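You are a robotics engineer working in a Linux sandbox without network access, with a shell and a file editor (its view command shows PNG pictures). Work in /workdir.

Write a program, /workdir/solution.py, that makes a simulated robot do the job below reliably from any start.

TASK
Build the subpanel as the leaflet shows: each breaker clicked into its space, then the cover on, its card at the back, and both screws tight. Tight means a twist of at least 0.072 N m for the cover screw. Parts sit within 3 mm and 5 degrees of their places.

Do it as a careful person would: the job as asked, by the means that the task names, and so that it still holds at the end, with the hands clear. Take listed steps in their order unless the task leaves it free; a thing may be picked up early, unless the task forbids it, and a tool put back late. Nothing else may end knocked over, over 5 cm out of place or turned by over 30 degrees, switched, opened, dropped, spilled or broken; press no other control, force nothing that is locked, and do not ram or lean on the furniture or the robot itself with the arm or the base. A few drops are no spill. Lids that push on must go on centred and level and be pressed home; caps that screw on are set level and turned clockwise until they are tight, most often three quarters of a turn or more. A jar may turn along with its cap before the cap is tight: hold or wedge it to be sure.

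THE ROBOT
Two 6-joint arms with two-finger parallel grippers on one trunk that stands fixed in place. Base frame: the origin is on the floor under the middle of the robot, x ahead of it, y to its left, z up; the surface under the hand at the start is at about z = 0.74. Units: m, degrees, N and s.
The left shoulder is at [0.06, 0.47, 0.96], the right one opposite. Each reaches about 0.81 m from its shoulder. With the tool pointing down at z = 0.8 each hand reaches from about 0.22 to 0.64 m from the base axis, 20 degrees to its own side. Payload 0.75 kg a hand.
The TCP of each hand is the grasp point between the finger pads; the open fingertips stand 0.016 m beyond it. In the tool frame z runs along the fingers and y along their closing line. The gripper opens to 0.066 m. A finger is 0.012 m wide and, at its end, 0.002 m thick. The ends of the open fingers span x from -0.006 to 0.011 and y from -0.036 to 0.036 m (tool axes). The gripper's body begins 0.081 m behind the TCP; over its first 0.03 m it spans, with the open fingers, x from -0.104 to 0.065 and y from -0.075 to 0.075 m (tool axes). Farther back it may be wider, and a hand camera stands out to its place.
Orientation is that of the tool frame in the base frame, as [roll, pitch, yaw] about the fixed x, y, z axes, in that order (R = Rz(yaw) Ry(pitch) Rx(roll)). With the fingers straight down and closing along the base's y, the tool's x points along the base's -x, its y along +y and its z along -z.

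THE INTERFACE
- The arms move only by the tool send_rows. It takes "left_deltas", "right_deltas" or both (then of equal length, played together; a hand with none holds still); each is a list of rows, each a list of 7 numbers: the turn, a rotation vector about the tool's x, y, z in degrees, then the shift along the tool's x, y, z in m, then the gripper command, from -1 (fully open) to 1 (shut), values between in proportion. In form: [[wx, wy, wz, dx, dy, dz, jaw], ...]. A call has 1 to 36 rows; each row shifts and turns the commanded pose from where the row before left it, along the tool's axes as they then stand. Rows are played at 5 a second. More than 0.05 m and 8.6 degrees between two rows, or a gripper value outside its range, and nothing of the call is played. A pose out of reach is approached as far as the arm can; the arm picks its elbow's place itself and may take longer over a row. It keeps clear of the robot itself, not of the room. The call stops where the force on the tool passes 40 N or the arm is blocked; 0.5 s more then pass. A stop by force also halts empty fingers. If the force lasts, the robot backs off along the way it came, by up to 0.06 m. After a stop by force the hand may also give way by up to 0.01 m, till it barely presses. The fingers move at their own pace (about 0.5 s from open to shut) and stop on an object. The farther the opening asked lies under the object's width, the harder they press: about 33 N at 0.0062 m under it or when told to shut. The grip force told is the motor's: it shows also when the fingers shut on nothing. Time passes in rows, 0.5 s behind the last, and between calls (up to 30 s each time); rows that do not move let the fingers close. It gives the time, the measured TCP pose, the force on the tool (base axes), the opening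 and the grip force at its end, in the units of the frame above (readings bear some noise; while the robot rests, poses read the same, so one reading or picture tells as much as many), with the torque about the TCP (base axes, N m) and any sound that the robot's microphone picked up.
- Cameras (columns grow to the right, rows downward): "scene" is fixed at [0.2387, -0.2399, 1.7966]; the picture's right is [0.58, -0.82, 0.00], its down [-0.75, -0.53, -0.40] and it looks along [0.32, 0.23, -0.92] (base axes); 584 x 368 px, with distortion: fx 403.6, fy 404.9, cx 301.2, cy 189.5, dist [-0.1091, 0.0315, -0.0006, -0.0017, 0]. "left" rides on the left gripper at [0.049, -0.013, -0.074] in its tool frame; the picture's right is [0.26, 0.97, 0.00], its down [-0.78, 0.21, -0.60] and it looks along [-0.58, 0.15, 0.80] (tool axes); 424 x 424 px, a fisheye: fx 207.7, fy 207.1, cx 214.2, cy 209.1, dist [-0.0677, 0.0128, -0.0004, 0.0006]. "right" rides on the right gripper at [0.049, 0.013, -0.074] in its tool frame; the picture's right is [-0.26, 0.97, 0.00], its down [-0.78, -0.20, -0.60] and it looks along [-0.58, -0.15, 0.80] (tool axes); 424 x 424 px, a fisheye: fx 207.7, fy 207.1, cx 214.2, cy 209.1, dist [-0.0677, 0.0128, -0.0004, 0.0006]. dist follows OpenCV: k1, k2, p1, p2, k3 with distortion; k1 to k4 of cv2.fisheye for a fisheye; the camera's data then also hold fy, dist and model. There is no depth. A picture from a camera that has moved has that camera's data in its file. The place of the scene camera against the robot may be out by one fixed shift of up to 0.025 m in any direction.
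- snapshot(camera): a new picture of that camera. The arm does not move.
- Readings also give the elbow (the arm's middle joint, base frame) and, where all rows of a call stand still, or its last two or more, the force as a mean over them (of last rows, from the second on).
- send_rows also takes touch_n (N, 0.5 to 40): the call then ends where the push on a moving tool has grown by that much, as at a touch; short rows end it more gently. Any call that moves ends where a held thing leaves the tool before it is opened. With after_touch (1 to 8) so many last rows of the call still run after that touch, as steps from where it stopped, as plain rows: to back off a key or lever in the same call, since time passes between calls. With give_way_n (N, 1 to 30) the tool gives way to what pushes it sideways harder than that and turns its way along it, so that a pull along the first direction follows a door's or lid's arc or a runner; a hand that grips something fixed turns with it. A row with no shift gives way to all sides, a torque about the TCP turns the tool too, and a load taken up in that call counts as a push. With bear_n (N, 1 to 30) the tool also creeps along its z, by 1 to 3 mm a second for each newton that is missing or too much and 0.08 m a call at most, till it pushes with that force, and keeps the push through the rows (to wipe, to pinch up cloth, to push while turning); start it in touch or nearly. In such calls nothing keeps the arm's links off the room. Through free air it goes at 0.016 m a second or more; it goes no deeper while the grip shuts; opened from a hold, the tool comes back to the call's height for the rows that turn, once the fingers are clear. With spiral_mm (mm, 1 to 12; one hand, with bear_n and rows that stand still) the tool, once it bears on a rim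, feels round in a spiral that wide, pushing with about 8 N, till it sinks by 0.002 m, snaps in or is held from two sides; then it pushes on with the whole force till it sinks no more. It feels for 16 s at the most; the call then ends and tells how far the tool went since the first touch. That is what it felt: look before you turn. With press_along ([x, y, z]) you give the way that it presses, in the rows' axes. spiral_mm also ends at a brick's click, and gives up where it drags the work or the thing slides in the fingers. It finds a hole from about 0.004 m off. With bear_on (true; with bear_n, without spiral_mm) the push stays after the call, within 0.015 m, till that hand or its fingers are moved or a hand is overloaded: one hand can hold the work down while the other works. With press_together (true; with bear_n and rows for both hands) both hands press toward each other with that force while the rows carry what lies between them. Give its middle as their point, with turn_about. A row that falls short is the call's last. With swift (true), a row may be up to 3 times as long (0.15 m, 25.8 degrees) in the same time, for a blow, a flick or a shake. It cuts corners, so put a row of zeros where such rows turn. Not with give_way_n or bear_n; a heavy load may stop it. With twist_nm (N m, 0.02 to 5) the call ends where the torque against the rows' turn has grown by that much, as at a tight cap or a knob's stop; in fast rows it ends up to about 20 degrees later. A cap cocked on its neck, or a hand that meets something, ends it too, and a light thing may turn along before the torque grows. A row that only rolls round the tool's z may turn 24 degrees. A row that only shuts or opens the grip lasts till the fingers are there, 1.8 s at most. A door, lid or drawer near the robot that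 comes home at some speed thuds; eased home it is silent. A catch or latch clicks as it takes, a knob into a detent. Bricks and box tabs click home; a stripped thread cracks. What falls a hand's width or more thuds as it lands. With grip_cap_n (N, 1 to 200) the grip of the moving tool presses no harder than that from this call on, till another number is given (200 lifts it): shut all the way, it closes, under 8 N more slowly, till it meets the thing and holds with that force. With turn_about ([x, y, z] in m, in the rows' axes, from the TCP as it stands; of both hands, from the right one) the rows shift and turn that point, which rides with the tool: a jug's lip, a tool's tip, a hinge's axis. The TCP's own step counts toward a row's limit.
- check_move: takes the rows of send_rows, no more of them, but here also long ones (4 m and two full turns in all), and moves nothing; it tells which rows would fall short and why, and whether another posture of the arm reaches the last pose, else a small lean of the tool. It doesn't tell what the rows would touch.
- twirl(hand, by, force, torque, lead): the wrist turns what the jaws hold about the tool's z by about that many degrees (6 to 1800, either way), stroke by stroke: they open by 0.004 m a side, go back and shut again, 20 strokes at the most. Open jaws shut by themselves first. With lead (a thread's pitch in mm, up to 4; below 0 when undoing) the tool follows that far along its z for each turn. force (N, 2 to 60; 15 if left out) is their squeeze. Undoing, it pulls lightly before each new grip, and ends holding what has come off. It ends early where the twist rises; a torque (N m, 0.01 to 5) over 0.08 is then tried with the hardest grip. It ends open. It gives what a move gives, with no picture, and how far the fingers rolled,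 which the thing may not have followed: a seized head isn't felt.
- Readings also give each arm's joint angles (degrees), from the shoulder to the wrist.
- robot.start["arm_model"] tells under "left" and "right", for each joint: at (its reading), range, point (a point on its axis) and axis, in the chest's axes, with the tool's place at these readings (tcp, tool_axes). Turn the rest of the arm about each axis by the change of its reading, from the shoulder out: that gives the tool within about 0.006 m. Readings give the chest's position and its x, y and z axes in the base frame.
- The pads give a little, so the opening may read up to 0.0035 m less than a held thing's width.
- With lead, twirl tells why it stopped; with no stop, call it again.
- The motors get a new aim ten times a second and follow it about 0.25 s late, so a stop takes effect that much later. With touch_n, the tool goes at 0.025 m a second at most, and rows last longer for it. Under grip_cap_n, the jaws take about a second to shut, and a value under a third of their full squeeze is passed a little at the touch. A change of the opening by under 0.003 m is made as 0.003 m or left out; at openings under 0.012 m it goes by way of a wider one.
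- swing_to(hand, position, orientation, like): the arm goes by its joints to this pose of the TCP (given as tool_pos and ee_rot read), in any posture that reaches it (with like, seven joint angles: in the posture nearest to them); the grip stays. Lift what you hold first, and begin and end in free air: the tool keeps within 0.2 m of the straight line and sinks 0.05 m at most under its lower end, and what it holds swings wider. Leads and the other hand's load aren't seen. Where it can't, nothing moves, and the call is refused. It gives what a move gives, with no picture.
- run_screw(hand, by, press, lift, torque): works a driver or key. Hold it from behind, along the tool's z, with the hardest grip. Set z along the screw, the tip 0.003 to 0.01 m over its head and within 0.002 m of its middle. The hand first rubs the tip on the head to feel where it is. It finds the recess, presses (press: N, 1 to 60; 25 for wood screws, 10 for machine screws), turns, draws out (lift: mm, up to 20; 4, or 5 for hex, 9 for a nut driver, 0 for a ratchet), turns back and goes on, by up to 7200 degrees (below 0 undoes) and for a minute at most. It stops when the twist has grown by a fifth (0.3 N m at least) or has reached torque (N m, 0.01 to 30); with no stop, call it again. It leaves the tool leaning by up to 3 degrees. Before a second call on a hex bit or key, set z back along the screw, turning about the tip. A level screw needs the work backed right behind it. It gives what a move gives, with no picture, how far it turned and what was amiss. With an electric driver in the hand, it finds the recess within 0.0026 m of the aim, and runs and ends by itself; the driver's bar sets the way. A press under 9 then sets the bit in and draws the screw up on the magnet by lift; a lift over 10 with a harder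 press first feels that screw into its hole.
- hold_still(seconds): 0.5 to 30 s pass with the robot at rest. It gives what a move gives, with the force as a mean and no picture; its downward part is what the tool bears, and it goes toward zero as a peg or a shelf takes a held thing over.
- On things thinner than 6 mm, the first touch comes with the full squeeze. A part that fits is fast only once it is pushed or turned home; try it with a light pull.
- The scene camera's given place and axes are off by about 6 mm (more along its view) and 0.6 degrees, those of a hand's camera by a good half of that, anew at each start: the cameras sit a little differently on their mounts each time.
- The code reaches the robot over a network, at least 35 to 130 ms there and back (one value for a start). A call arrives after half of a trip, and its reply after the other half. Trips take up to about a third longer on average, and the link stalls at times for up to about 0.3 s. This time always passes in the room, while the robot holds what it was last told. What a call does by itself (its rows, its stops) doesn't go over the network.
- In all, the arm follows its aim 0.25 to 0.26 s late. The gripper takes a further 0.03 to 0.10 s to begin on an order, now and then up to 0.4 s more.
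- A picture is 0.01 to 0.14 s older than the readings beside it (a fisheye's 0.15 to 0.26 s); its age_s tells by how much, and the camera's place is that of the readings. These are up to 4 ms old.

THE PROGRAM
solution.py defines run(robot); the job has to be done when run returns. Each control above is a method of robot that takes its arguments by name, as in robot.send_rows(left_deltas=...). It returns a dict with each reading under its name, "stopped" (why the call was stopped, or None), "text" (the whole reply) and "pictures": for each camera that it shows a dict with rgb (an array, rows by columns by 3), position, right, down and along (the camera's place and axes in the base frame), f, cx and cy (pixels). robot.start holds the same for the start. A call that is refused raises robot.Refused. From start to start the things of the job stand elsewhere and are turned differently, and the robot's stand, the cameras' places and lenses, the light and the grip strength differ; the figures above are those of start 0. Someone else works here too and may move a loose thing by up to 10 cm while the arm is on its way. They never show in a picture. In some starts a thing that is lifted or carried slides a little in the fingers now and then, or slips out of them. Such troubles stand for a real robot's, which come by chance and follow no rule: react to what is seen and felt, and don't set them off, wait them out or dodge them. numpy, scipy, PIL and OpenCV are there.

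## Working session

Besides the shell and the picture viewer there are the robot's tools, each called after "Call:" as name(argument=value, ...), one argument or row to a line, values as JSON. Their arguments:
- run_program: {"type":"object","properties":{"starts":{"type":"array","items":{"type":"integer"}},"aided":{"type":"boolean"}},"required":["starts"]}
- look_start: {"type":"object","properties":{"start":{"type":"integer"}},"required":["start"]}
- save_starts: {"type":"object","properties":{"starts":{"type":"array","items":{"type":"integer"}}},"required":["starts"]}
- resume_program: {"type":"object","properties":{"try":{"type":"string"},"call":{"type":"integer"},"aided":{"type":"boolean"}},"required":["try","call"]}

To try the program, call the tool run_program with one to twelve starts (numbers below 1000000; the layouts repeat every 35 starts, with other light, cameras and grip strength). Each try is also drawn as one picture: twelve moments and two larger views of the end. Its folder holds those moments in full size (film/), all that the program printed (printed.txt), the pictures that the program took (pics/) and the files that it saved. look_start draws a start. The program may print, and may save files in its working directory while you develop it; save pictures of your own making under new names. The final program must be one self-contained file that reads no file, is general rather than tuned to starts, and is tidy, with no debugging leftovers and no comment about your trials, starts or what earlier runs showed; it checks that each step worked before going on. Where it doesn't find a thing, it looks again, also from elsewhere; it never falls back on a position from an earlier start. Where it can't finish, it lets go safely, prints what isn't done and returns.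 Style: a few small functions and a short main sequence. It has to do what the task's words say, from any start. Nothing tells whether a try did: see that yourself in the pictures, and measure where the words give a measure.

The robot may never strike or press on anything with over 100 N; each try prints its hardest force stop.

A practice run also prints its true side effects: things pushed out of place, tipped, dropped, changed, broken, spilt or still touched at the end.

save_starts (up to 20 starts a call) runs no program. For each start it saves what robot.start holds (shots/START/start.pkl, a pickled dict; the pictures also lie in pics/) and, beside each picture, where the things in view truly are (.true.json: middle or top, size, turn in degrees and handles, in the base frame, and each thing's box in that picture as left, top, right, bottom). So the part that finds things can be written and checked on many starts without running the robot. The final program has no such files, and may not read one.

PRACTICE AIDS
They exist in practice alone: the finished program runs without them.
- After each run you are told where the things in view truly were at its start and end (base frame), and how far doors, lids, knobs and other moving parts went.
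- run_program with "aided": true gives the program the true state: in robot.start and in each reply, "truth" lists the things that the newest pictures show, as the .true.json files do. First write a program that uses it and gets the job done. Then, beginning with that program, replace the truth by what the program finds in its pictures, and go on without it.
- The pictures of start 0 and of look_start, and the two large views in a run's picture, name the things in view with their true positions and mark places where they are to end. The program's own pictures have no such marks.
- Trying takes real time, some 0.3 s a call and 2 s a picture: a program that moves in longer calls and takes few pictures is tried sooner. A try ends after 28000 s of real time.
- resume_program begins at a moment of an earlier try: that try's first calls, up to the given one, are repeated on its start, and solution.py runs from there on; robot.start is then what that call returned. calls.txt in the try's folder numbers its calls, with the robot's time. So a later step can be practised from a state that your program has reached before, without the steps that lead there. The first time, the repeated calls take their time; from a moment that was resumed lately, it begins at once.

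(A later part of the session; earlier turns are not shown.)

```bash
cd /workdir && cat src/h_act.py src/n_main.py src/z_dev.py; cat build.py bundle.py m_full.py
```

```text
# ---------------------------------------------------------------- looking, taking and putting

# Hand poses about the shoulder: azimuth toward the middle, radius, height, lean, slant and roll.
SURVEY = ((-8, 0.36, 0.96, -10, 15, 0), (15, 0.32, 0.98, -15, -20, 45), (52, 0.42, 0.97, -10, 0, 85),
          (55, 0.55, 0.93, 15, 20, 115), (36, 0.65, 0.92, 35, 0, 160), (5, 0.65, 0.92, 35, 0, 160),
          (12, 0.50, 0.94, 5, -25, 70), (25, 0.52, 0.92, -5, 0, 0), (52, 0.52, 0.96, -5, -10, -20),
          (35, 0.40, 0.95, 10, 25, -70), (0, 0.50, 0.94, 15, -20, -105), (18, 0.65, 0.92, 35, 0, -160))
TRIES = 8
WEIGHTS = {"cover": 4.8, "green": 2.0, "screw": 0.0}
SEEN_BEFORE = np.array([0.005, 0.005, 0.0005, 0.2, 0.2, 4])
AROUND = ((15, 0), (-15, 0), (0, 15), (0, -15))
ONE_SPACE_OFF = [(0, 25.4 * spaces) for spaces in (-3, -2, -1, 1, 2, 3)]


class Setback(Exception):
    """A step has gone wrong, and the things have to be found again."""


class Workshop:
    """The arms, the things as they were last seen, and the parts that are not yet built in."""

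    def __init__(self, robot, kit):
        self.arms = self.right, self.left = Arm(robot, "right"), Arm(robot, "left")
        self.kit = [Thing(name, SOLIDS[name], np.eye(4)) for name in kit]
        self.things, self.stale, self.calibrated, self.middle = [], True, False, None
        self.swings, self.screws = itertools.cycle((0, -12, 8, -5, 4)), {-1: "loose", 1: "loose"}

    def named(self, *names):
        return [thing for thing in self.things if thing.name in names]

    def one(self, name):
        if not self.named(name):
            raise Setback(f"the {name} is not in sight")
        return self.named(name)[0]

    def others(self, thing):
        return [other for other in self.things if other is not thing]

    def use_up(self, part):
        self.things.remove(part)
        self.kit.remove(next(other for other in self.kit if other.name == part.name))


def travel(shop, arm, M, load=()):
    """Takes a hand over everything to a tool frame, with the other arm out of the way."""
    for other in shop.arms:
        if other is not arm and not other.parked:
            park(shop, other)
    arm.parked, arm.carried = False, load
    if not cross(shop, arm, M):
        raise Setback(f"the {arm.hand} arm was stopped on its way")


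def cross(shop, arm, M):
    things = [thing for thing in shop.things if thing not in [held for held, _ in arm.carried]]
    if arm.unsure:
        arm.line(overhead(arm, arm.tool, arm.carried, things))
        arm.sync()
    return arm.follow(route(arm, M, arm.carried, things))


def park(shop, arm):
    arm.parked = True
    M = pointing(arm.hand, SHOULDER[arm.hand] * [1, 1.1, 0] + [0.26, 0, 1.02])
    cross(shop, arm, overhead(arm, M, arm.carried, []))


def tour(shop, arm, swing):
    """Pictures of this arm's half of the bench, and with each where the camera sits on the hand as read."""
    side, shots = -np.sign(SHOULDER[arm.hand][1]), []
    arm.grip(OPEN)
    for azimuth, radius, height, lean, slant, roll in SURVEY:
        spot = SHOULDER[arm.hand] * [1, 1, 0] + radius * rot(Z, side * (azimuth + swing))[:, 0] + height * Z
        travel(shop, arm, pointing(arm.hand, spot, lean, side * slant, side * roll))
        arm.rest()
        picture = arm.picture()
        shots.append((picture, inv(read_pose(arm.reply, arm.hand)) @ camera_frame(picture)))
    if not shop.calibrated:
        arm.mount = nudged(arm.mount, np.mean([gap(arm.mount, mount) for _, mount in shots], axis=0))
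    return [arm.view(picture) for picture, _ in shots]


def look_round(shop, point, distance, count, apart=18, first=None):
    """Close views of a point from several sides, by the first or else the nearest hand that gets them."""
    views = []
    for arm in sorted(shop.arms, key=lambda arm: (arm is not first, norm(point - SHOULDER[arm.hand]))):
        for M in itertools.islice(vantages(arm, point, distance, shop.things), 40):
            toward = unit(point - (M @ arm.mount)[:3, 3])
            if len(views) < count and all(toward @ unit(point - view.camera[:3, 3]) < np.cos(np.radians(apart)) for view in views):
                arm.grip(OPEN)
                travel(shop, arm, M)
                views.append(arm.look())
        if len(views) > count / 2:
            break
    return views


def inspect(shop, screw, arm=None, turns=range(0, 360, 10)):
    """Looks closely at what may be a screw; tells whether it is one."""
    views, before = look_round(shop, screw.middle, 0.125, 3, first=arm), screw.pose
    views = [over_steel(view, shop.one("box")) for view in views] if on_cover(screw) else views
    match = fit_screw(screw, views, shop.things, turns) if views else 0
    for view in views:
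        note(shop, view, screw, "inspect", match, before)
    return match > 0.35


def hunt(shop, part, spots):
    """Looks closely at some spots for a part that may lie on, in or against other things."""
    known, best = shop.things, (0.25, None)
    for spot in np.multiply(spots, [1, 1, 0]) + BENCH * Z:
        if best[0] < 0.4:
            shop.things = known + [Thing("unknown", UNKNOWN, shift(*spot))]
            views = look_round(shop, spot + 0.04 * Z, 0.23, 7, 27)
            shop.things = known
            for _ in range(3):
                if views and best[0] < 0.4:
                    best = max(best, search(part, views, known, spot), key=lambda hit: hit[0])
            for view in views:
                note(shop, view, best[1], "hunt", best[0])
    known += filter(None, best[1:])


def hunt_on_cover(shop, side):
    box = shop.one("box")
    views = look_round(shop, (box.pose @ hole(side))[:3, 3], 0.125, 3)
    refine(box, views, shop.things, SEEN_BEFORE)
    match, screw = find_on_cover(views, box, side) if views else (0, None)
    for view in views:
        note(shop, view, screw, "on cover", match)
    if match > 0.45:
        shop.things.insert(0, screw)


def missing(shop, names):
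    return [part for number, part in enumerate(shop.kit) if part.name in names
            and len(shop.named(part.name)) <= [other.name for other in shop.kit[:number]].count(part.name)]


def survey(shop):
    """Finds everything on the bench, looking again from elsewhere while a part is missing."""
    views, before = [], shop.things
    for swing in itertools.islice(shop.swings, 3):
        views += tour(shop, shop.right, swing) + tour(shop, shop.left, swing)
        if not shop.calibrated:
            errors = {arm.hand: arm.error for arm in shop.arms}
            calibrate(views, {arm.hand: arm.mount for arm in shop.arms}, errors)
            shop.right.error, shop.left.error, shop.calibrated = errors["right"], errors["left"], True
        shop.things = find_things(views, shop.kit, before) + [Thing("stand", STAND, np.eye(4))]
        for part in missing(shop, ("cover", "driver", *COLOURS)) if before else ():
            gone = [thing.middle for thing in before if thing.name == part.name and not covered(thing.middle, shop.named(part.name))]
            hunt(shop, part, gone + [shop.one("box").middle])
        if not missing(shop, ("box", "cover", "driver", *COLOURS)):
            break
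    shop.middle = shop.one("box").middle[1] if shop.middle is None else shop.middle
    shop.things += find_holder(views, shop.things, (0.4, 0.8, shop.middle - 0.55, shop.middle + 0.55))
    for screw in find_screws(views, shop.things, (0.2, 0.82, shop.middle - 0.6, shop.middle + 0.6))[:6]:
        if missing(shop, ["screw"]) and inspect(shop, screw):
            shop.things.append(screw)
    for side, state in shop.screws.items():
        if state == "loose" and missing(shop, ["screw"]) and not shop.named("cover"):
            hunt_on_cover(shop, side)
    shop.stale = False
    keep(views, shop)
    log("surveyed", *[(t.name, t.middle.round(3)) for t in shop.things])


def confirm(shop, view, thing, loose=SEEN_BEFORE, guesses=(), about=None):
    """Corrects the pose of a thing that should be in this view; `guesses` are shifts (mm) to try besides."""
    others, best = shop.others(thing), (0.07, None)
    start = levelled(thing.pose, BENCH) if thing.name == "box" else thing.pose
    for number, guess in enumerate([(0, 0), *guesses]):
        option = thing.at(shift(*rot(Z, heading(start[:3, 0])) @ np.r_[guess, 0] / 1000) @ start)
        edges = refine(option, [view], others, loose, about, (16, 6, 3))
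        match = (edges > 0.3) * edges * agreement(option, [view], others) / (1.15 if number else 1)
        best = max(best, (match, option.pose), key=lambda hit: hit[0])
    before, thing.pose = thing.pose, thing.pose if best[1] is None else best[1]
    note(shop, view, thing, "confirm", best[0], before)
    if best[1] is None:
        raise Setback(f"the {thing.name} is not where it was")


def check_hold(arm, thing, grip):
    if abs(arm.opening - grip.width) > min(0.005, grip.width / 4):
        raise Setback(f"the {thing.name} is not in the fingers")


def held_as(shop, arm, view, thing, grip):
    """The grip as the hand's camera shows it."""
    check_hold(arm, thing, grip)
    thing.pose = before = view.tool @ inv(grip.frame)
    if thing.name == "screw":
        return grip
    options = {reach: thing.at(before) for reach in ((6, 3), (12, 5, 3), (24, 8, 3))}
    match, reach = max((refine(option, [view], shop.others(thing), IN_HAND, view.tool @ TIP, reach) - reach[0] / 500, reach)
                       for reach, option in options.items())
    thing.pose = options[reach].pose if match > 0.3 else before
    note(shop, view, thing, "held", match, before)
    return grip._replace(frame=inv(thing.pose) @ view.tool)


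def advance(arm, M, step=0.006):
    """Goes straight to a tool frame; if something is in the way it backs off and keeps clear of that frame from then on."""
    start = arm.tool
    if not arm.line(M, step) or arm.settle(M, 3, 3) > 8:
        log("blocked", gap(arm.tool, M) * [1000, 1000, 1000, 1, 1, 1], arm.force)
        arm.blocked.append(M)
        arm.line(start, free=False)
        raise Setback(f"something is in the {arm.hand} hand's way")


def approach(shop, arm, thing, grip):
    """Brings the open fingers round a thing."""
    arm.grip(grip.opening)
    travel(shop, arm, backed(thing.pose @ grip.frame, 0.035))
    if thing.name != "screw":
        confirm(shop, arm.look(), thing, guesses=ONE_SPACE_OFF if thing.name == "box" else AROUND)
    M = lifted(thing.pose @ grip.frame, 0.002 * (thing.name == "screw"))
    advance(arm, backed(M, 0.025))
    advance(arm, M)
    arm.settle(M, 1.2, 3)


def pinch_screw(shop, arm, screw, grip):
    """Picks up a screw right after a close look, since it hardly shows between the fingers; gives the grip."""
    if not inspect(shop, screw, arm, range(-20, 21, 10)):
        raise Setback("the screw is not where it was")
    approach(shop, arm, screw, grip)
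    arm.press([screw.pose @ grip.frame] * 2, -1.5 * Z * (not upright(screw)))
    width = 0.0035 if arm.grip(0) < 0.005 else grip.width
    centring = apply(inv(grip.frame), HEAD)[1] - apply(inv(arm.tool) @ screw.pose, HEAD)[1]
    rise = gap(screw.pose @ grip.frame, arm.tool)[2] * (not upright(screw))
    screw.pose = shift(*centring * arm.tool[:3, 1] + rise * Z) @ screw.pose
    note(shop, arm.look(), screw, "pinched", arm.opening)
    grip = Grip(inv(screw.pose) @ arm.tool, width, grip.opening)
    arm.line(raised(arm.hand, arm.tool, 0.016), 0.004, free=False)
    return grip


def take(shop, arm, thing, grip):
    """Grips a thing; gives the grip as it came out."""
    if thing.name == "screw":
        grip = pinch_screw(shop, arm, thing, grip)
    else:
        approach(shop, arm, thing, grip)
        arm.grip(0)
    arm.load, arm.holding = WEIGHTS.get(thing.name, 1.0), (thing, grip, thing.at(thing.pose))
    note(shop, None, thing, "taken", arm.opening, arm.tool @ inv(grip.frame))
    check_hold(arm, thing, grip)
    return grip


def let_go(arm, grip):
    arm.load, arm.holding, arm.carried, arm.swivelled = 0.0, None, (), False
    arm.grip(grip.opening)
    arm.line(backed(arm.tool, 0.035), 0.006, free=False)


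def put(shop, arm, thing, grip, place):
    travel(shop, arm, lifted(place.pose @ grip.frame, 0.025), [(thing, grip)])
    grip = held_as(shop, arm, arm.look(), thing, grip)
    M = place.pose @ grip.frame
    advance(arm, lifted(M, 0.005))
    arm.settle(lifted(M, 0.005), 1.5, 2)
    arm.line(lifted(M, -0.0015), 0.002, free=False)
    let_go(arm, grip)
    thing.pose = place.pose
    if thing.name != "screw":
        confirm(shop, arm.look(), thing)
    elif not inspect(shop, thing):
        raise Setback("the screw has rolled away")


def put_back(shop, arm, thing, grip, place):
    """Puts a held thing back where it was taken, or on a free spot if that was off the bench or too tight."""
    others, standing = shop.others(thing), thing.name == "screw" and upright(place)
    if standing or place.lowest > BENCH + 0.003 or arm.swivelled and place.room(shop.named("box")) < 0.03:
        up = unit(unit(-grip.frame[:3, 2] * [1, 1, 0]) + 0.14 * Z) if standing else None
        place = find_place(arm, place, grip, up, others, free_spots(others, (0.45, -0.45)), lambda place: True, []) or place
    (lay_down if arm.swivelled else put)(shop, arm, thing, grip, place)


def set_down(shop):
    """Empties both hands."""
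    for arm in shop.arms:
        arm.parked = False
    for arm in shop.arms:
        if arm.holding and arm.opening > 0.003:
            with contextlib.suppress(Setback):
                put_back(shop, arm, *arm.holding)
        if arm.holding:
            thing, grip, _ = arm.holding
            thing.pose = arm.tool @ inv(grip.frame)
            let_go(arm, grip)


def persist(shop, step, *arguments):
    """Does a step; after a setback it empties the hands, looks round and tries again. Tells whether it got done."""
    for _ in range(TRIES):
        try:
            if shop.stale:
                survey(shop)
                pick_up_strays(shop)
            step(shop, *arguments)
            return True
        except Setback as setback:
            log("SETBACK", setback)
            set_down(shop)
            shop.stale = True
    return False


# ---------------------------------------------------------------- the job

KIT = ("box", "cover", "leaflet", "driver", "screw", "screw", *[colour for colour, _ in ORDER])
STEPS = [*[(f"the {colour} breaker at space {int(space)}", insert_breaker, colour, space) for colour, space in ORDER],
         ("the cover", put_cover_on), ("the screws", screw_cover), ("putting the screwdriver down", put_driver_down)]


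def run(robot):
    shop = Workshop(robot, KIT)
    for number, (_, step, *arguments) in enumerate(STEPS):
        if not persist(shop, step, *arguments):
            print("not done:", ", ".join(what for what, *_ in STEPS[number:]))
            break
        checkpoint(shop, number)
    for arm in shop.arms:
        park(shop, arm)


# ---- development only
def note(*a): pass
def log(*a): pass
def checkpoint(*a): pass
def keep(*a): pass
import glob,sys
src=''.join(open(f).read() for f in sorted(glob.glob('/workdir/src/*.py')))
open('/workdir/S.py','w').write(src)
"""bundle.py MAIN.py : self-contained solution.py with the dev harness"""
import sys,os
os.system('python3 /workdir/build.py')
out='import sys,types\n'
for n in ('S','dev'):
    out+=f"_m=sys.modules['{n}']=types.ModuleType('{n}');exec(compile({open(f'/workdir/{n}.py').read()!r},'/workdir/{n}.py','exec'),_m.__dict__)\n"
open('/workdir/solution.py','w').write(out+open(sys.argv[1]).read())
import S,dev
from dev import *
@guarded
def run(robot):
    S.run(robot)
```

```bash
cd /workdir && cat src/m_driver.py src/j_breakers.py
```

```text
# ---------------------------------------------------------------- the screwdriver

POINT = -0.102 * Z
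PADS = shift(0.005, 0, 0.004)
DRIVING_Y = -0.185
STROKE = 170
BEARING = 7
TIGHT = 0.22
AIMS = np.array([(0, 0), (0, 0), (0, 0), (0, 1.5), (0, -1.5), (0, 0), (1.5, 0), (-1.5, 0), (0, 0), (0, 0)]) / 1000


def push_box(shop):
    """Pushes the closed box along by its left wall, till the right hand reaches both screws with the driver."""
    arm = shop.left
    for _ in range(4):
        box = shop.one("box")
        way = shift(0, DRIVING_Y - box.pose[1, 3], 0)
        if way[1, 3] > -0.025:
            return
        grip = min(pinches((0, 138.5, 35), rot(X, -50) @ -Z, X, 0, 66), key=lambda grip: strain(arm, box.pose @ grip.frame))
        clear_away(shop, [zone([box, box.at(box.pose @ way @ way), hand_at(backed(box.pose @ grip.frame, 0.035), OPEN)])])
        arm.grip(OPEN)
        travel(shop, arm, backed(box.pose @ grip.frame, 0.035))
        arm.line(box.pose @ way @ grip.frame, 0.006, free=False)
        log("pushed", gap(box.pose @ way @ grip.frame, arm.tool) * [1000, 1000, 1000, 1, 1, 1], arm.force)
        box.pose = box.pose @ shift(0, apply(inv(box.pose @ grip.frame), arm.tool[:3, 3]) @ grip.frame[1, :3], 0)
        arm.line(backed(arm.tool, 0.04), free=False)
        for view in look_round(shop, apply(box.pose, (0, 0, 0.07)), 0.22, 1, first=shop.right):
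            confirm(shop, view, box, SEEN_BEFORE * 2, AROUND)
    raise Setback("the box cannot be pushed along")


def driver_grip(shop, driver, others, margin=0.003):
    """A grip on the handle in which the right hand leans toward the driver's point, or None."""
    grips = [grip for tilt in (45, 35, 25) for toward in [rot(Y, -tilt) @ -X] for grip in sorted(
        pinches(63 * Z + 9 * toward, toward, Y, 32, 14), key=lambda grip: strain(shop.right, driver.pose @ grip.frame))]
    return next((grip for grip in grips if reaches(shop.right, driver.pose @ grip.frame, 1000 * margin)
                 and can_grip(shop.right, driver, grip, others, margin)), None)


def fetch_driver(shop):
    for _ in range(4):
        driver = shop.one("driver")
        grip = driver_grip(shop, driver, shop.others(driver))
        if grip:
            return driver, grip
        if not (move(shop, driver, [X], driver_grip, home={"left": (0.5, 0), "right": (0.45, -0.5)})
                or make_room(shop, driver) or fish_out(shop, driver) or shove(shop, driver)):
            break
    raise Setback("the screwdriver cannot be taken")


def swivelled(grip, degrees):
    """The grip once the thing has turned about the fingers' closing line."""
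    return grip._replace(frame=grip.frame @ PADS @ frame(rot(Y, -degrees)) @ inv(PADS))


def point_at(place, R, grip):
    """The tool frame, turned by R, that has the held driver's point at a place."""
    return frame(R, place - R @ apply(inv(grip.frame), POINT))


def straighten(shop, driver, grip):
    """Swivels the held driver against the box's end wall till its point is on the hand's axis; gives the new grip."""
    arm, box, (x, _, z) = shop.right, shop.one("box"), apply(inv(grip.frame), POINT)
    R, wall = box.pose[:3, :3] @ rot(Z, -90 * np.sign(x)) @ DOWN, apply(box.pose, (0, -0.141, 0.045))
    grips = [swivelled(grip, angle) for angle in np.linspace(0, -heading((z, x)), int(abs(x) / 0.005) + 2)]
    travel(shop, arm, point_at(wall - 0.025 * box.pose[:3, 1], R, grip), [(driver, grip)])
    check_hold(arm, driver, grip)
    arm.carried, arm.swivelled = [(driver, grips[-1])], True
    path = between(arm.tool, point_at(wall, R, grip), 0.005) + [point_at(wall, R, grip) for grip in grips]
    arm.follow([arm.joints_for(M) for M in path], free=False)
    arm.line(shift(*-0.04 * box.pose[:3, 1]) @ arm.tool, free=False)
    return grips[-1]


def black_point(view, guess):
    """Where, level with a guess, the driver's black point shows against the bench."""
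    places = guess + grid(-0.025, 0.025, -0.025, 0.025, 0.0004, 0).reshape(-1, 3)
    side, light = unit(np.cross(Z, guess - view.camera[:3, 3])), view.tones[..., 0].copy()

    def shade(across, heights):
        offsets = [(a * side + z * Z) / 1000 for a, z in itertools.product(across, heights)]
        return sample(light, view.pixels(places[:, None] + offsets)).mean(1)
    contrast = np.min([shade([0], (-5, -7)), shade([5], (0, 4)), shade([-5], (0, 4))], axis=0) - shade((-1, 0, 1), (1, 3, 5))
    near = norm(places - places[contrast.argmax()], axis=1) < 0.005
    return np.average(places[near], axis=0, weights=np.maximum(contrast[near] - 0.7 * contrast.max(), 1e-9))


def watch_point(shop, driver, grip, spot):
    """The circle that the left camera sees the driver's point run as the wrist rolls: its radius and its height."""
    arm, length = shop.right, apply(inv(grip.frame), POINT)[2]
    shown = [pointing("right", spot + length * Z, roll=roll) for roll in (135, 45, -45, -135)]
    around = shop.others(driver) + [hand_at(M, arm.opening) for M in shown]
    M = next((M for M in vantages(shop.left, spot + 0.02 * Z, 0.15, around) if hand_at(M, OPEN).middle[1] > spot[1] + 0.06), None)
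    if M is None:
        return None
    travel(shop, shop.left, M)
    shop.left.parked = True
    travel(shop, arm, shown[0], [(driver, grip)])
    turns, offsets = [], []
    for M in shown:
        arm.line(M, 0.027)
        arm.rest()
        check_hold(arm, driver, grip)
        axis, view = apply(arm.tool, length * Z), shop.left.look()
        turns += list(np.c_[arm.tool[:2, :2], np.eye(2)])
        offsets += list((black_point(view, axis) - axis)[:2])
        note(shop, view, driver.at(arm.tool @ inv(grip.frame)), "side")
    park(shop, arm)
    park(shop, shop.left)
    circle, sight_line = np.linalg.lstsq(turns, offsets, rcond=None)[0], axis - view.camera[:3, 3]
    longer = circle[2:] @ sight_line[:2] * sight_line[2] / (sight_line[:2] @ sight_line[:2])
    log("circle", circle * 1000, (turns @ circle - offsets) * 1000, "length", length * 1000, longer * 1000, sight_line, arm.opening)
    return np.r_[circle[:2], length + longer] if abs(turns @ circle - offsets).max() < 0.002 else None


def find_point(shop, driver, grip):
    """The grip on the driver, with its point measured and near the hand's axis."""
    for x, y in ((0.16, 0.03), (0.17, -0.01), (0.15, 0.06)) * 2:
        if abs(apply(inv(grip.frame), POINT)[0]) > 0.012:
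            grip = straighten(shop, driver, grip)
        before, point = apply(inv(grip.frame), POINT), watch_point(shop, driver, grip, apply(shop.one("box").pose, (x, y, 0.035)))
        if point is not None:
            R = Rotation.align_vectors([PADS[:3, 3] - point], [Z])[0].as_matrix()
            grip = grip._replace(frame=shift(*POINT) @ inv(frame(R, point)))
            if abs(point[0]) < 0.012 and abs(point - before)[2] < 0.006:
                return grip
    raise Setback("the screwdriver's point is not seen")


class Driving:
    """The held driver upright over a screw. Only the shoulder raises and lowers it, so that its point keeps its way."""

    def __init__(self, shop, driver, grip, side):
        self.arm, self.driver, self.grip, self.slack = shop.right, driver, grip, np.zeros(6)
        self.strokes, self.on_head = 0, True
        self.point, self.head = inv(grip.frame) @ shift(*POINT), shop.one("box").pose @ hole(side)
        self.yaw = min(range(0, 360, 3), key=lambda yaw: abs(self.arm.joints_for(self.over(0.02, yaw=yaw))[5] + STROKE / 2))
        travel(shop, self.arm, self.over(0.03, yaw=self.yaw), [(driver, grip)])
        driver.pose = self.arm.tool @ inv(grip.frame)
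        confirm(shop, self.arm.look(), shop.one("box"))
        self.head = shop.one("box").pose @ hole(side) @ shift(0, 0, 0.003)

    def over(self, height, offset=(0, 0), yaw=0):
        return self.head @ frame(rot(Z, yaw), (*offset, height)) @ inv(self.point)

    @property
    def height(self):
        return (self.arm.tool @ self.point)[2, 3] - self.head[2, 3]

    def bear(self, angle, place=None):
        """Bears down while it turns the driver clockwise with its point kept at a place."""
        arm, J = self.arm, self.arm.jacobian(self.point)
        path = np.linspace(arm.q, arm.q + ROLL * angle, int(abs(angle) / 8) + 2)[1:]
        path[:, 1] -= COMPLIANCE[1] * BEARING * np.degrees(J[2, 1])
        for q in path if angle else ():
            M = forward(arm.hand, q * (1 - LIFT) + arm.q * LIFT + arm.error[:6]) @ self.point
            q[[0, 4]] += np.linalg.solve(J[:2, [0, 4]], place - M[:2, 3])
        arm.follow(path, self.slack, free=False)
        check_hold(arm, self.driver, self.grip)

    def touch(self):
        """Lowers the point till it stays put, and takes that for the height of the head."""
        heights = [1, 1, 1, self.height]
        while len(heights) < 20 and -0.012 < heights[-1] < heights[-4] - 0.001:
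            if heights[-1] > max(0.005, heights[-2] - 0.001):
                self.slack = self.slack + 0.12 * LIFT
            self.bear(0)
            heights.append(self.height)
        log("  set", (np.array(heights[3:]) * 1000).round(1), (((self.arm.tool @ self.point)[:2, 3] - self.head[:2, 3]) * 1000).round(1), self.arm.force)
        self.head = lifted(self.head, max(self.height, 0) if self.strokes else self.height)

    def stroke(self, offset):
        """Sets the point on the head, turns it and draws it out; tells whether the screw got tight."""
        arm, twists, T = self.arm, [0, 0], []
        self.slack = arm.aim(self.over(0, offset, self.yaw), (0.028, 0.018, 0.008 if self.strokes else 0.012), self.point, UPRIGHT)
        self.touch()
        start, place = arm.q[5], (self.over(0, offset) @ self.point)[:2, 3]
        while len(twists) < 30 and arm.q[5] - start < STROKE + 40 * (twists[-1] > 0.08) and min(twists[-2:]) < TIGHT:
            self.bear(25 if twists[-1] < 0.08 else 5, place)
            twists.append(arm.twist)
            T.append(f"{arm.q[5] - start:.0f}:{arm.twist:.2f}/{self.height * 1000:.1f}")
        for _ in range(5):
            if arm.twist > 0.09:
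                self.bear(-2.5, place)
        log("  turn", *T, "unwound", round(arm.q[5] - start), round(arm.twist, 2), arm.opening, arm.force, (((arm.tool @ self.point)[:2, 3] - place) * 1000).round(1))
        self.strokes, self.on_head = self.strokes + 1, self.height > -0.002
        arm.dip(0.02 - self.height, point=self.point)
        return min(twists[-2:]) > TIGHT


def lay_down(shop, arm, driver, grip, place):
    """Sets the swivelled driver's point on the bench and lowers the hand till the grip is as it was at first."""
    M, side, now = place.pose @ grip.frame, np.sign(apply(inv(grip.frame), POINT)[0]), arm.carried[0][1]
    spot = apply(place.pose, POINT) * [1, 1, 0] + BENCH * Z
    path = [point_at(spot, M[:3, :3], swivelled(now, side * angle)) for angle in range(-6, 90, 2)]
    path = [F for F in path if F[2, 3] > M[2, 3] + 0.001]
    travel(shop, arm, lifted(path[0], 0.02), arm.carried)
    arm.follow([arm.joints_for(F) for F in between(arm.tool, path[0], 0.005) + path], free=False)
    log("laid", gap(path[-1], arm.tool) * [1000, 1000, 1000, 1, 1, 1], arm.force)
    let_go(arm, grip)
    driver.pose = place.pose
    confirm(shop, arm.look(), driver, 2 * SEEN_BEFORE, AROUND)


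def tighten(shop, driver, grip, side):
    """Tightens one screw, measuring the driver's point anew whenever it has slid off the head; gives the grip."""
    work = None
    for offset in AIMS:
        if not (work and work.on_head and work.strokes < 3):
            grip = find_point(shop, driver, grip)
            work = Driving(shop, driver, grip, side)
        if work.stroke(offset):
            shop.screws[side] = "tight"
            return grip
    shop.screws[side] = "loose"
    shop.kit.append(Thing("screw", SCREW, np.eye(4)))
    raise Setback("a screw does not get tight")


def tighten_screws(shop):
    driver, grip = fetch_driver(shop)
    take(shop, shop.right, driver, grip)
    for side in reversed(shop.screws):
        if shop.screws[side] != "tight":
            grip = tighten(shop, driver, grip, side)


def put_driver_down(shop):
    if shop.right.holding:
        put_back(shop, shop.right, *shop.right.holding)


def screw_cover(shop):
    push_box(shop)
    for side in shop.screws:
        if shop.screws[side] == "loose":
            start_screw(shop, side)
            checkpoint(shop, f"in{side}")
    for side in reversed(shop.screws):
        if shop.screws[side] == "started":
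            run_down(shop, side, STARTED, DOWN_AT)
            shop.screws[side] = "down"
    checkpoint(shop, "down")
    tighten_screws(shop)


# ---------------------------------------------------------------- the breakers

ORDER = (("green", 1.5), ("red", 3), ("blue", 4), ("yellow", 5), ("red", 6), ("blue", 7), ("red", 8))
NUDGES = np.array([(0, 0), (0, 0.6), (0, -0.6), (0.8, 0.3), (-0.8, -0.3), (0, 0), (0, 1), (0, -1), (1, -0.5), (-1, 0.5)]) / 1000
SEATED = np.array([0.002, 0.002, 0.002, 2, 2, 2])


def build_in(shop, part, place):
    """Makes a part a piece of the box."""
    box = shop.one("box")
    pieces = [(paint, apply(place, np.divide(corners, 1000)) * 1000) for paint, corners in part.solid.parts]
    box.solid = Solid(box.solid.parts + pieces, 4)
    shop.use_up(part)
    next(other for other in shop.kit if other.name == "box").solid = box.solid


def sight_in(shop, arm, part, grip, guesses=()):
    """Corrects the box's pose and the grip on a part from one picture."""
    view = arm.look()
    grip = held_as(shop, arm, view, part, grip)
    confirm(shop, view, shop.one("box"), guesses=guesses)
    return grip


def press_home(arm, M):
    """Presses straight down toward a tool frame, harder while nothing gives way; tells whether it clicked."""
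    snaps, force = arm.snaps, 0
    while arm.snaps == snaps and force < 38:
        height = arm.tool[2, 3] - M[2, 3]
        pushed = arm.press([lifted(M, max(0, height - 0.002))], -force * Z)
        log(f"press {force}", arm.force, (gap(M, arm.tool) * [1000, 1000, 1000, 1, 1, 1]).round(1))
        if not pushed or force > 11 and height > 0.007 and arm.tool[2, 3] - M[2, 3] > 0.007:
            break
        force = force / 2 if arm.tool[2, 3] - M[2, 3] < height - 0.003 else force + 4
    arm.press([arm.tool], np.zeros(3))
    return arm.snaps > snaps


def click_in(shop, breaker, grip, seat):
    """Lowers the held breaker beside its neighbour and presses it home; tells whether it clicked."""
    arm, box = shop.right, shop.one("box")

    def hover(x, y, height, within):
        M = box.pose @ shift(x, y, height) @ seat @ grip.frame
        done = arm.line(M, 0.006) and (arm.settle(M, within, 4) < 3 or arm.settle(M, within, 4) < 5)
        note(shop, None, breaker, f"down {height}", arm.force, M @ inv(grip.frame), arm.tool @ inv(grip.frame))
        return done
    grip = sight_in(shop, arm, breaker, grip, guesses=ONE_SPACE_OFF)
    if not (hover(0, -0.004, 0.07, 1.5) and hover(0, -0.001, 0.018, 0.8)):
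        return False
    for x, y in NUDGES[:5]:
        grip = sight_in(shop, arm, breaker, grip)
        if not hover(x, y, 0.014, 0.4):
            break
        if press_home(arm, box.pose @ shift(x, y, 0) @ seat @ grip.frame):
            return True
        arm.line(lifted(box.pose @ seat @ grip.frame, 0.018), 0.003, free=False)
    return False


def insert_breaker(shop, colour, space):
    station_box(shop)
    arm, breaker, box = shop.right, stand_ready(shop, colour), shop.one("box")
    seat = shift(0, 0.0254 * (4.5 - space), 0.013)
    take(shop, arm, breaker, TOP_GRIP)
    travel(shop, arm, box.pose @ shift(0, -0.004, 0.09) @ seat @ TOP_GRIP.frame, [(breaker, TOP_GRIP)])
    for _ in range(2):
        if click_in(shop, breaker, TOP_GRIP, seat):
            let_go(arm, TOP_GRIP)
            breaker.pose = box.pose @ seat
            confirm(shop, arm.look(), breaker, SEATED)
            return build_in(shop, breaker, seat)
        arm.line(raised(arm.hand, arm.tool, 0.07), 0.006)
    raise Setback(f"the {colour} breaker does not click in")
```

```bash
cd /workdir && cat src/i_arrange.py src/k_cover.py
```

```text
# ---------------------------------------------------------------- arranging the bench

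STATION = shift(0.32, -0.085, BENCH)
LOOSE = COLOURS + ("driver", "screw")
PINCHED = np.array([0.003, 0.003, 0.0005, 0.2, 0.2, 8])
TOP_GRIP = leaning(60.3 * Z, X, [0], 43, 15)[1]


def nearest_first(shop, thing):
    return sorted(shop.arms, key=lambda arm: norm(thing.middle - SHOULDER[arm.hand]))


def move(shop, thing, ups, good, keep_out=(), home=None):
    """Sets a thing down at a place that `good` accepts, if a hand can; tells whether it did."""
    others, grips = shop.others(thing), grips_for(thing)
    for arm in shop.arms if thing.name in ("driver", "screw") else nearest_first(shop, thing):
        spots = free_spots(others + list(keep_out), thing.middle[:2] if home is None else home[arm.hand])
        spots = spots[abs(spots[:, 1] - shop.middle) < 0.56]
        spots = spots[norm((spots - SHOULDER["right"])[:, :2], axis=1) < {ready: 0.58, passed_over: 0.69}.get(good, 2)]
        for pair in zip(grips[::2], grips[1::2]):
            for grip in sorted(pair, key=lambda grip: strain(arm, thing.pose @ grip.frame)):
                for up in ups if can_grip(arm, thing, grip, others) else ():
                    place = find_place(arm, thing, grip, up, others, spots,
                                       lambda place: good(shop, place, others, 0.01), list(keep_out))
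                    if place:
                        put(shop, arm, thing, take(shop, arm, thing, grip), place)
                        return True
    return False


def drag(shop, arm, thing, grip, goal):
    """Slides a thing over the bench by a grip, in short stretches with a look after each."""
    approach(shop, arm, thing, grip)
    lead = np.zeros(3)
    try:
        for _ in range(8 if abs(arm.grip(0) - grip.width) < min(0.005, 0.7 * grip.width) else 0):
            away = gap(thing.pose, goal) * [1, 1, 0, 0, 0, 1]
            if norm(away[:2]) < 0.01 and abs(away[5]) < 12:
                break
            M = nudged(thing.pose, away / max(1, norm(away[:2]) / 0.09, abs(away[5]) / 30)) @ grip.frame
            held = inv(arm.tool) @ thing.pose
            arm.line(shift(*lead) @ M, 0.012, free=False)
            lead = np.clip((lead + M[:3, 3] - arm.tool[:3, 3]) * [0.7, 0.7, 0], -0.02, 0.02)
            log("drag lead", lead, arm.force)
            thing.pose = levelled(arm.tool @ held, BENCH)
            confirm(shop, arm.look(), thing, PINCHED, about=shift(*arm.tool[:3, 3]))
    finally:
        arm.press([arm.tool], np.zeros(3))
        let_go(arm, grip)
    confirm(shop, arm.look(), thing)


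def freeing_ways(shop, thing):
    """Shifts for a thing that has no grip: first those that give it some, then those toward a shoulder."""
    others, rated = shop.others(thing), []
    for length, angle in itertools.product((0.05, 0.09), range(0, 360, 15)):
        way = shift(*length * rot(Z, angle)[:, 0])
        there = thing.at(way @ thing.pose)
        if (there.middle[0] > 0.24 and abs(there.middle[1] - shop.middle) < 0.6
                and (astray(thing) or not in_the_way(others, thing, there.pose, 0.005))):
            grips = sum(can_grip(arm, there, grip, others, 0.01) for arm in shop.arms for grip in grips_for(there)[:36])
            rated.append((min(norm(there.middle - at) for at in SHOULDER.values()) - 0.03 * min(grips, 8), way))
    return [way for _, way in sorted(rated, key=lambda option: option[0])]


def purchases(thing, way):
    """Where the fingertips may press to slide a thing one way: on its top, or behind the edge of the cover's window."""
    tips, along = [thing.middle], unit(way[:3, 3])
    if thing.name == "cover":
        edge = min([0.023, 0.102] / (abs(along @ thing.pose[:3, :2]) + 1e-6))
        tips = [thing.middle + (edge - 0.028) * along + y * thing.pose[:3, 1] for y in (0, 0.05, -0.05, 0.07, -0.07)]
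        tips += list(apply(thing.pose, [(x, y, 0.016) for x in (-0.05, 0.05) for y in (-0.075, 0.075)]))
    depths = [thing.solid.cast(apply(inv(thing.pose), tip + 0.1 * Z), -thing.pose[2:3, :3])[0][0] for tip in tips]
    return [tip + (0.1 - min(depth, 0.107)) * Z for tip, depth in zip(tips, depths)]


def shove(shop, thing):
    """Slides a thing with the fingertips pressed on it; tells whether there was a way."""
    others, postures = shop.others(thing), list(itertools.product((0, 90, -90), (0, 25, -25), (20, 35, 42, 50, 54, 62, 70, 5)))
    for way, tip, arm, (roll, slant, lean) in (option for way in freeing_ways(shop, thing)
                                               for option in itertools.product([way], purchases(thing, way), shop.arms, postures)):
        M = lifted(pointing(arm.hand, tip, lean, slant, roll) @ inv(TIP), 0.006 * np.sin(np.radians(lean)))
        if all(reaches(arm, F, 3) and hand_at(F, 0).lowest > BENCH + 0.001 and hand_at(F, 0).room(others) > 0.003
               for F in [M] + between(M, way @ M, 0.03)) and hand_at(lifted(M, 0.006), 0).room([thing]) > 0:
            arm.grip(0)
            travel(shop, arm, lifted(M, 0.025))
            advance(arm, lifted(M, 0.01))
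            if arm.line(M, 0.004, free=False):
                arm.press([M] * 3 + between(M, way @ M, 0.006), -(3.5 + 1.6 * WEIGHTS.get(thing.name, 1.0)) * Z)
            log("shoved", thing.name, way[:2, 3], gap(way @ M, arm.tool) * [1000, 1000, 1000, 1, 1, 1], arm.force)
            arm.line(raised(arm.hand, arm.tool, 0.03), free=False)
            survey(shop)
            return True
    return False


def ready(shop, breaker, others, margin=0.003):
    """Whether a breaker stands where the right hand can take it from above."""
    return (upright(breaker) and reaches(shop.right, breaker.pose @ TOP_GRIP.frame, 1000 * margin)
            and can_grip(shop.right, breaker, TOP_GRIP, others, margin))


def passed_over(shop, breaker, others, margin=0.003):
    """Whether a breaker stands where the right hand can take it by leaning."""
    return upright(breaker) and any(
        reaches(shop.right, breaker.pose @ grip.frame, 1000 * margin) and can_grip(shop.right, breaker, grip, others, margin)
        for grip in nose_grips(breaker, [35]))


def handy(shop, thing, others, margin=0.003):
    """Whether a thing lies so that it is easily taken again."""
    arm = nearest_first(shop, thing)[0]
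    grips = nose_grips(thing, [35 if upright(thing) else 55]) if thing.name in COLOURS else grips_for(thing)[:2]
    return any(reaches(arm, thing.pose @ grip.frame, 20) and can_grip(arm, thing, grip, others, margin) for grip in grips)


def put_aside(shop, thing, keep_out):
    if thing.name == "driver":
        return any(move(shop, thing, [X], good, keep_out, {"left": (0.1, 0.6), "right": (0.15, -0.7)})
                   for good in (driver_grip, handy))
    if thing.name == "screw":
        return move(shop, thing, [None], handy, keep_out, {"left": (0.45, 0), "right": (0.42, -0.5)})
    return move(shop, thing, [Z], ready, keep_out) or move(shop, thing, UPS[thing.name], handy, keep_out)


def make_room(shop, thing, keep_out=()):
    """Takes the nearest neighbour that can be moved away from a thing."""
    around = zone([thing.at(shift(x, y, 0) @ thing.pose) for x, y in itertools.product((-0.08, 0.08), repeat=2)])
    near = [other for other in shop.named(*LOOSE) if other is not thing and other.room([around]) < 0.01]
    return any(put_aside(shop, other, [around, *keep_out]) for other in sorted(near, key=lambda other: other.room([thing], 0.2)))


def clear_away(shop, keep_out):
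    """Moves as many loose things as it can out of some spaces."""
    for _ in range(12):
        blocking = [thing for thing in shop.named(*LOOSE) if thing.room(keep_out) < 0.012]
        if not (any(put_aside(shop, thing, keep_out) for thing in blocking)
                or any(make_room(shop, thing, keep_out) for thing in blocking)):
            return


def fish_out(shop, thing):
    """Takes a thing out of a tight place with a pinch that may be askew or brush a wall; tells whether it did."""
    others = shop.others(thing)
    spots = free_spots(others, (0.45, -0.35))
    for margin, skew, arm, grip in itertools.product(
            (0.003, 0.001, -0.001, -0.0025, -0.004), (0, 15, -15), shop.arms, tight_grips(thing.solid)):
        askew = grip._replace(frame=grip.frame @ TIP @ frame(rot(X, skew)) @ inv(TIP))
        if askew.frame[:3, 2] @ thing.pose[2, :3] < -0.45 and all(
                can_grip(arm, thing, askew._replace(opening=opening), others, margin) for opening in (grip.opening, grip.width - 0.01)):
            places = (find_place(arm, thing, grip, up, others, spots, lambda place: True, []) for up in UPS[thing.name] + [None])
            for place in filter(None, places):
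                take(shop, arm, thing, askew)
                put(shop, arm, thing, grip, place)
                return True
    return False


def pick_up_strays(shop):
    """Sets whatever has fallen onto other things back on the bench."""
    for _ in range(6):
        strays = [thing for thing in shop.named("driver", *COLOURS) if astray(thing)]
        strays += [screw for screw in shop.named("screw") if on_cover(screw) and not upright(screw)]
        if not strays:
            return
        if not (any(put_aside(shop, thing, []) for thing in strays)
                or any(fish_out(shop, thing) for thing in strays if thing.name != "screw")
                or any(make_room(shop, thing) or shove(shop, thing) for thing in strays)):
            break
    raise Setback("a fallen part cannot be taken")


def stand_ready(shop, colour):
    """A breaker of this colour that stands ready for the right hand."""
    for _ in range(8):
        breakers = sorted(shop.named(colour), key=lambda thing: norm(thing.middle - SHOULDER["right"]))
        lying = [breaker for breaker in breakers if not upright(breaker)]
        for breaker in breakers:
            if ready(shop, breaker, shop.others(breaker)):
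                return breaker
        if not (any(move(shop, breaker, [Z], ready) for breaker in breakers)
                or any(move(shop, breaker, [Z], passed_over) for breaker in breakers
                       if not passed_over(shop, breaker, shop.others(breaker)))
                or any(move(shop, breaker, [Z], handy) for breaker in lying)
                or any(move(shop, breaker, [-Y, Y, Z, X, -X], handy) for breaker in breakers
                       if not handy(shop, breaker, shop.others(breaker)))
                or any(make_room(shop, breaker) for breaker in breakers)
                or any(fish_out(shop, breaker) or shove(shop, breaker) for breaker in breakers)):
            break
    raise Setback(f"no {colour} breaker can be taken")


def station_box(shop):
    """Draws the box by its front wall to where both arms can work on it."""
    for _ in range(4):
        box = shop.one("box")
        away = gap(box.pose, STATION)
        if norm(away[:2]) < 0.015 and abs(away[5]) < 14:
            return
        way = between(box.pose, STATION, 0.012, 1)
        options = [(arm, grip) for grip in leaning((-78.5, 0, 54), X, (25, 35, 45), 2.5, 22) for arm in shop.arms
                   if all(reaches(arm, F @ grip.frame, 4) for F in [box.pose] + way)
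                   and reaches(arm, backed(box.pose @ grip.frame, 0.035))]
        if not options:
            break
        arm, grip = min(options, key=lambda option: sum(strain(option[0], F @ option[1].frame) for F in (box.pose, STATION)))
        hands = [hand_at(backed(F @ grip.frame, back), grip.opening) for F in (box.pose, STATION) for back in (0, 0.035)]
        clear_away(shop, [zone([box] + [box.at(shift(0, y, 0) @ STATION) for y in (-0.03, 0.04)]), zone(hands)])
        if in_the_way(shop.named(*LOOSE), box, STATION, 0):
            break
        drag(shop, arm, box, grip, STATION)
    raise Setback("the box cannot be drawn near")


# ---------------------------------------------------------------- the cover

HANGING = np.array([0.005, 0.005, 0.005, 3, 3, 3])
LEVEL = (1000, 1000, 0, 0.8, 0.8, 1.5)
STANDING = np.array([0.005, 0.005, 0.002, 0.5, 0.5, 3])


def light_enough(shop, cover):
    """Whether the cover lies so near the left shoulder that this can lift it."""
    return norm((cover.middle - SHOULDER["left"])[:2]) < 0.54 or cover.middle[2] > BENCH + 0.025


def lid_grip(shop, cover, others, margin=0.003):
    """A grip with which the left hand can both take the cover and set it on the box, or None."""
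    arm, seat = shop.left, shop.one("box").pose @ LID
    for grip in leaning(TAB, X, (40, 30), 10.6, 20) if light_enough(shop, cover) else ():
        M = seat @ grip.frame
        if (M[1, 2] < 0 and reaches(arm, M, 5) and reaches(arm, lifted(M, 0.04), 5)
                and reaches(arm, cover.pose @ grip.frame, 1000 * margin) and can_grip(arm, cover, grip, others, margin)):
            return grip
    return None


def slide_cover(shop, cover):
    """Slides the cover by its tab toward the left shoulder; tells whether there was a way."""
    arm, others = shop.left, shop.others(cover)
    for spot, grip in itertools.product(((0.47, 0.28), (0.5, 0.36), (0.45, 0.22), (0.54, 0.3)), grips_for(cover)):
        goal = resting(cover, np.r_[spot, 0], 0)
        if (can_grip(arm, cover, grip, others) and can_grip(arm, goal, grip, others, 0.01)
                and not in_the_way(others, cover, goal.pose, 0.01)):
            drag(shop, arm, cover, grip, goal.pose)
            return True
    return False


def fetch_cover(shop):
    """Brings the cover to where it can be lifted onto the box; gives it with the grip for that."""
    for _ in range(8):
        cover = shop.one("cover")
        grip = lid_grip(shop, cover, shop.others(cover))
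        if grip:
            return cover, grip
        if light_enough(shop, cover):
            moved = move(shop, cover, [Z], lid_grip, home={"left": (0.44, 0.3), "right": (0.5, 0)})
        else:
            moved = slide_cover(shop, cover)
        if not (moved or make_room(shop, cover) or shove(shop, cover)):
            break
    raise Setback("the cover cannot be taken")


def watch_box(shop):
    """Leaves the right hand where its camera sees the box, clear of the cover and the left hand to come."""
    arm, box = shop.right, shop.one("box")
    seat = box.pose @ LID
    coming = [Thing("cover", COVER, lifted(seat, height) @ shift(0, -0.02, 0)) for height in (0, 0.04, 0.08)]
    M = next((M for M in vantages(arm, apply(seat, (0, -0.06, 0)), 0.21, shop.things + coming)
              if apply(inv(seat), hand_at(M, OPEN).middle)[1] < -0.2), None)
    if M is None:
        raise Setback("the box cannot be watched")
    arm.grip(OPEN)
    travel(shop, arm, M)
    arm.rest()
    arm.parked = True
    confirm(shop, arm.look(), box, STANDING, ONE_SPACE_OFF)


def watched(shop, cover, grip):
    """The grip on the cover as both cameras show it."""
    arm = shop.left
    held_as(shop, arm, arm.look(), cover, grip)
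    view, before = shop.right.look(), cover.pose
    match = refine(cover, [view], shop.things + [hand_at(arm.tool, arm.opening)], HANGING, reach=(16, 6, 3))
    note(shop, view, cover, "watched", match, before)
    log("  off", gap(shop.one("box").pose @ LID, cover.pose) * [1000, 1000, 1000, 1, 1, 1])
    if match < 0.3:
        raise Setback("the cover is not seen over the box")
    return grip._replace(frame=inv(cover.pose) @ arm.tool)


def off_seat(shop, cover):
    """How far the cover's worst corner is from its place on the box."""
    return abs(apply(inv(shop.one("box").pose @ LID) @ cover.pose, COVER.corners) - COVER.corners).max()


def lower_cover(shop, cover, grip):
    """Taps the held cover on the box till it drops over the rim and the breakers; tells whether it did."""
    arm, seat = shop.left, shop.one("box").pose @ LID
    advance(arm, lifted(seat @ watched(shop, cover, grip).frame, 0.032))
    for x, y in np.vstack([NUDGES[:1], NUDGES]):
        point = inv(watched(shop, cover, grip).frame)
        M = arm.above(seat @ shift(x, y, 0.009) @ inv(point), -0.006, point)
        slack = arm.aim(M, (0.026, 0.018, 0.012), point, LEVEL)
        for height in (0.004, 0, -0.004):
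            arm.dip(height + gap(arm.tool @ point, M @ point)[2], slack, point)
            log("  tap", height, gap(seat, arm.tool @ point) * [1000, 1000, 1000, 1, 1, 1], arm.force)
            if gap(M @ point, arm.tool @ point)[2] > height + 0.0035:
                break
        watched(shop, cover, grip)
        if off_seat(shop, cover) < 0.0045:
            return True
        arm.dip(0.016, point=point)
    return False


def seated(shop, cover):
    """Whether a close look shows the cover down on the box at all four corners."""
    box = shop.one("box")
    if off_seat(shop, cover) > 0.012:
        return False
    views = look_round(shop, apply(box.pose, (0, 0, 0.07)), 0.2, 3)
    box.pose = levelled(box.pose, BENCH)
    for thing, loose in ((cover, HANGING), (box, SEEN_BEFORE), (cover, HANGING)):
        match = refine(thing, views, shop.things, loose)
    for view in views:
        note(shop, view, cover, "seated", match, box.pose @ LID)
    return match > 0.3 and off_seat(shop, cover) < 0.0035


def put_cover_on(shop):
    for _ in range(4):
        if seated(shop, shop.one("cover")):
            return build_in(shop, shop.one("cover"), LID)
        station_box(shop)
        cover, grip = fetch_cover(shop)
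        watch_box(shop)
        take(shop, shop.left, cover, grip)
        travel(shop, shop.left, lifted(shop.one("box").pose @ LID @ grip.frame, 0.055), [(cover, grip)])
        if not lower_cover(shop, cover, grip):
            break
        let_go(shop.left, grip)
    raise Setback("the cover does not go down on the box")
```

```bash
cd /workdir && cat dev.py; cat ed.py; grep -n "note(\|log(\|keep(\|checkpoint(" src/*.py | grep -v z_dev | awk -F: '{print $1}' | sort | uniq -c
```

```text
"""dev harness: logging, checkpoints, resume"""
import S,pickle,os,time,traceback,copy
from S import *
np.set_printoptions(precision=4,suppress=True,linewidth=200)
MM=np.array([1000,1000,1000,1,1,1])
class Counting:
    def __init__(s,r): s._r=r;s.n=0;s.start=r.start;s.Refused=r.Refused;s.t=0;s.truth=[];s.seen={}
    def __getattr__(s,k):
        f=getattr(s._r,k)
        def g(**a):
            s.n+=1
            if s.n>CAP: raise RuntimeError("call cap")
            r=f(**a);s.t=r.get('t',s.t)
            pickle.dump((s.n,k,a,{x:y for x,y in r.items() if x not in('pictures','truth')},[(x.hand,x.command) for x in ARMS]),TR);TR.flush()
            if k=='snapshot': s.truth=r.get('truth',[]);s.seen.update({(t['name'],tuple(t['centre'])):t for t in s.truth})
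            elif r.get('stopped') or 'heard' in r['text'] or 'out of reach' in r['text']:
                log('   !!',k,r.get('stopped') or '',*[l[:150] for l in r['text'].split('\n') if 'heard' in l or 'out of reach' in l])
            return r
        return g
CAP=2300;ARMS=[];TR=None;R=None;LOG=None;VS=None;NV=0
def log(*a): print(f'[{R.n} {R.t:.0f}s]',*a,file=LOG,flush=True)
def g1(A,B): return (gap(A,B)*MM).round(1)
def note(shop,view,thing,tag,value='',before=None,pose=None):
    global NV
    pose=thing.pose if pose is None and thing is not None else pose;ex=[]
    if view is not None:
        v=copy.copy(view);v.__dict__.pop('tones',0);v.__dict__.pop('clear',0)
        v.tag=f'{NV} {tag} {thing.name if thing else ""}';v.things=([thing.at(thing.pose)] if thing else [])+[o.at(o.pose) for o in shop.things if o is not thing];v.truth=R.truth
        v.things=[(t.name,t.pose,None if t.solid in S.SOLIDS.values() or t.name in('screw','holder','stand') else t.solid.parts) for t in v.things]
        pickle.dump(v,VS);VS.flush();ex.append(f'v{NV}');NV+=1
        if thing is not None and R.truth:
            t=min(R.truth,key=lambda t:norm(t['centre']-thing.middle));ex.append(f"truth {t['name']} {((t['centre']-thing.middle)*1e3).round(1)} tilt {t['tilt']}")
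    log(tag,thing.name if thing else '',np.round(value,4) if not isinstance(value,str) else value,'' if before is None else g1(before,pose),*ex)
NS=0
def keep(views,shop):
    global NS
    W=[copy.copy(v) for v in views]
    for v in W: v.__dict__.pop('tones',0);v.__dict__.pop('clear',0)
    pickle.dump((W,{a.hand:a.mount for a in shop.arms},{a.hand:a.error for a in shop.arms},list(R.seen.values()),shop.things,shop.kit),open(f'survey{NS}.pkl','wb'));NS+=1;R.seen={}
    ARMS[:]=shop.arms
def checkpoint(shop,tag):
    for a in shop.arms: a.robot=None
    pickle.dump((R.n,shop),open(f'cp_{tag}.pkl','wb'));log('CHECKPOINT',tag)
    for a in shop.arms: a.robot=R
def restore(path):
    n,shop=pickle.load(open(f'/workdir/runs/{path}.pkl','rb'))
    for a in shop.arms: a.robot=R
    for t in shop.things+shop.kit:
        for s in list(S.SOLIDS.values())+[S.SCREW,S.HOLDER,S.STAND]:
            if len(s.parts)==len(t.solid.parts) and [p for p,_ in s.parts]==[p for p,_ in t.solid.parts]: t.solid=s
    ARMS[:]=shop.arms
    if 'screws' not in shop.__dict__: shop.screws={s:'entered' if s in shop.entered else 'loose' for s in (-1,1)}
    for a in shop.arms: a.read(a.reply);a.__dict__.setdefault('carried',());a.__dict__.setdefault('swivelled',False)
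    return shop
def begin(robot):
    global R,LOG,VS,TR
    TR=open('trace.pk','wb')
    R=Counting(robot);LOG=open('log.txt','w');VS=open('views.pk','wb');S.note=note;S.checkpoint=checkpoint;S.log=log;S.keep=keep
    return R
def guarded(f):
    def run(robot):
        try: f(begin(robot))
        except Exception as e: log(traceback.format_exc());print('EXC',repr(e)[:200])
        print('calls',R.n,'t',round(R.t),'cpu',round(time.process_time()))
    return run
def sub(f,a,b,c=1):
    f='/workdir/src/'+f if '/' not in f and f[1]=='_' else f
    s=open(f).read(); assert s.count(a)>=1,(f,a); assert c==0 or s.count(a)==1,(f,a,s.count(a)); open(f,'w').write(s.replace(a,b))
def span(f,a,b,new):
    """replace from a up to (not including) b; b=None: to the end"""
    f='/workdir/src/'+f; s=open(f).read(); i=s.index(a); j=len(s) if b is None else s.index(b,i+1); open(f,'w').write(s[:i]+new+s[j:])
      2 src/b_arm.py
      1 src/c_calib.py
      1 src/e_fit.py
      2 src/f_hunt.py
     11 src/h_act.py
      2 src/i_arrange.py
      2 src/j_breakers.py
      4 src/k_cover.py
      5 src/l_screws.py
      8 src/m_driver.py
      1 src/n_main.py
```

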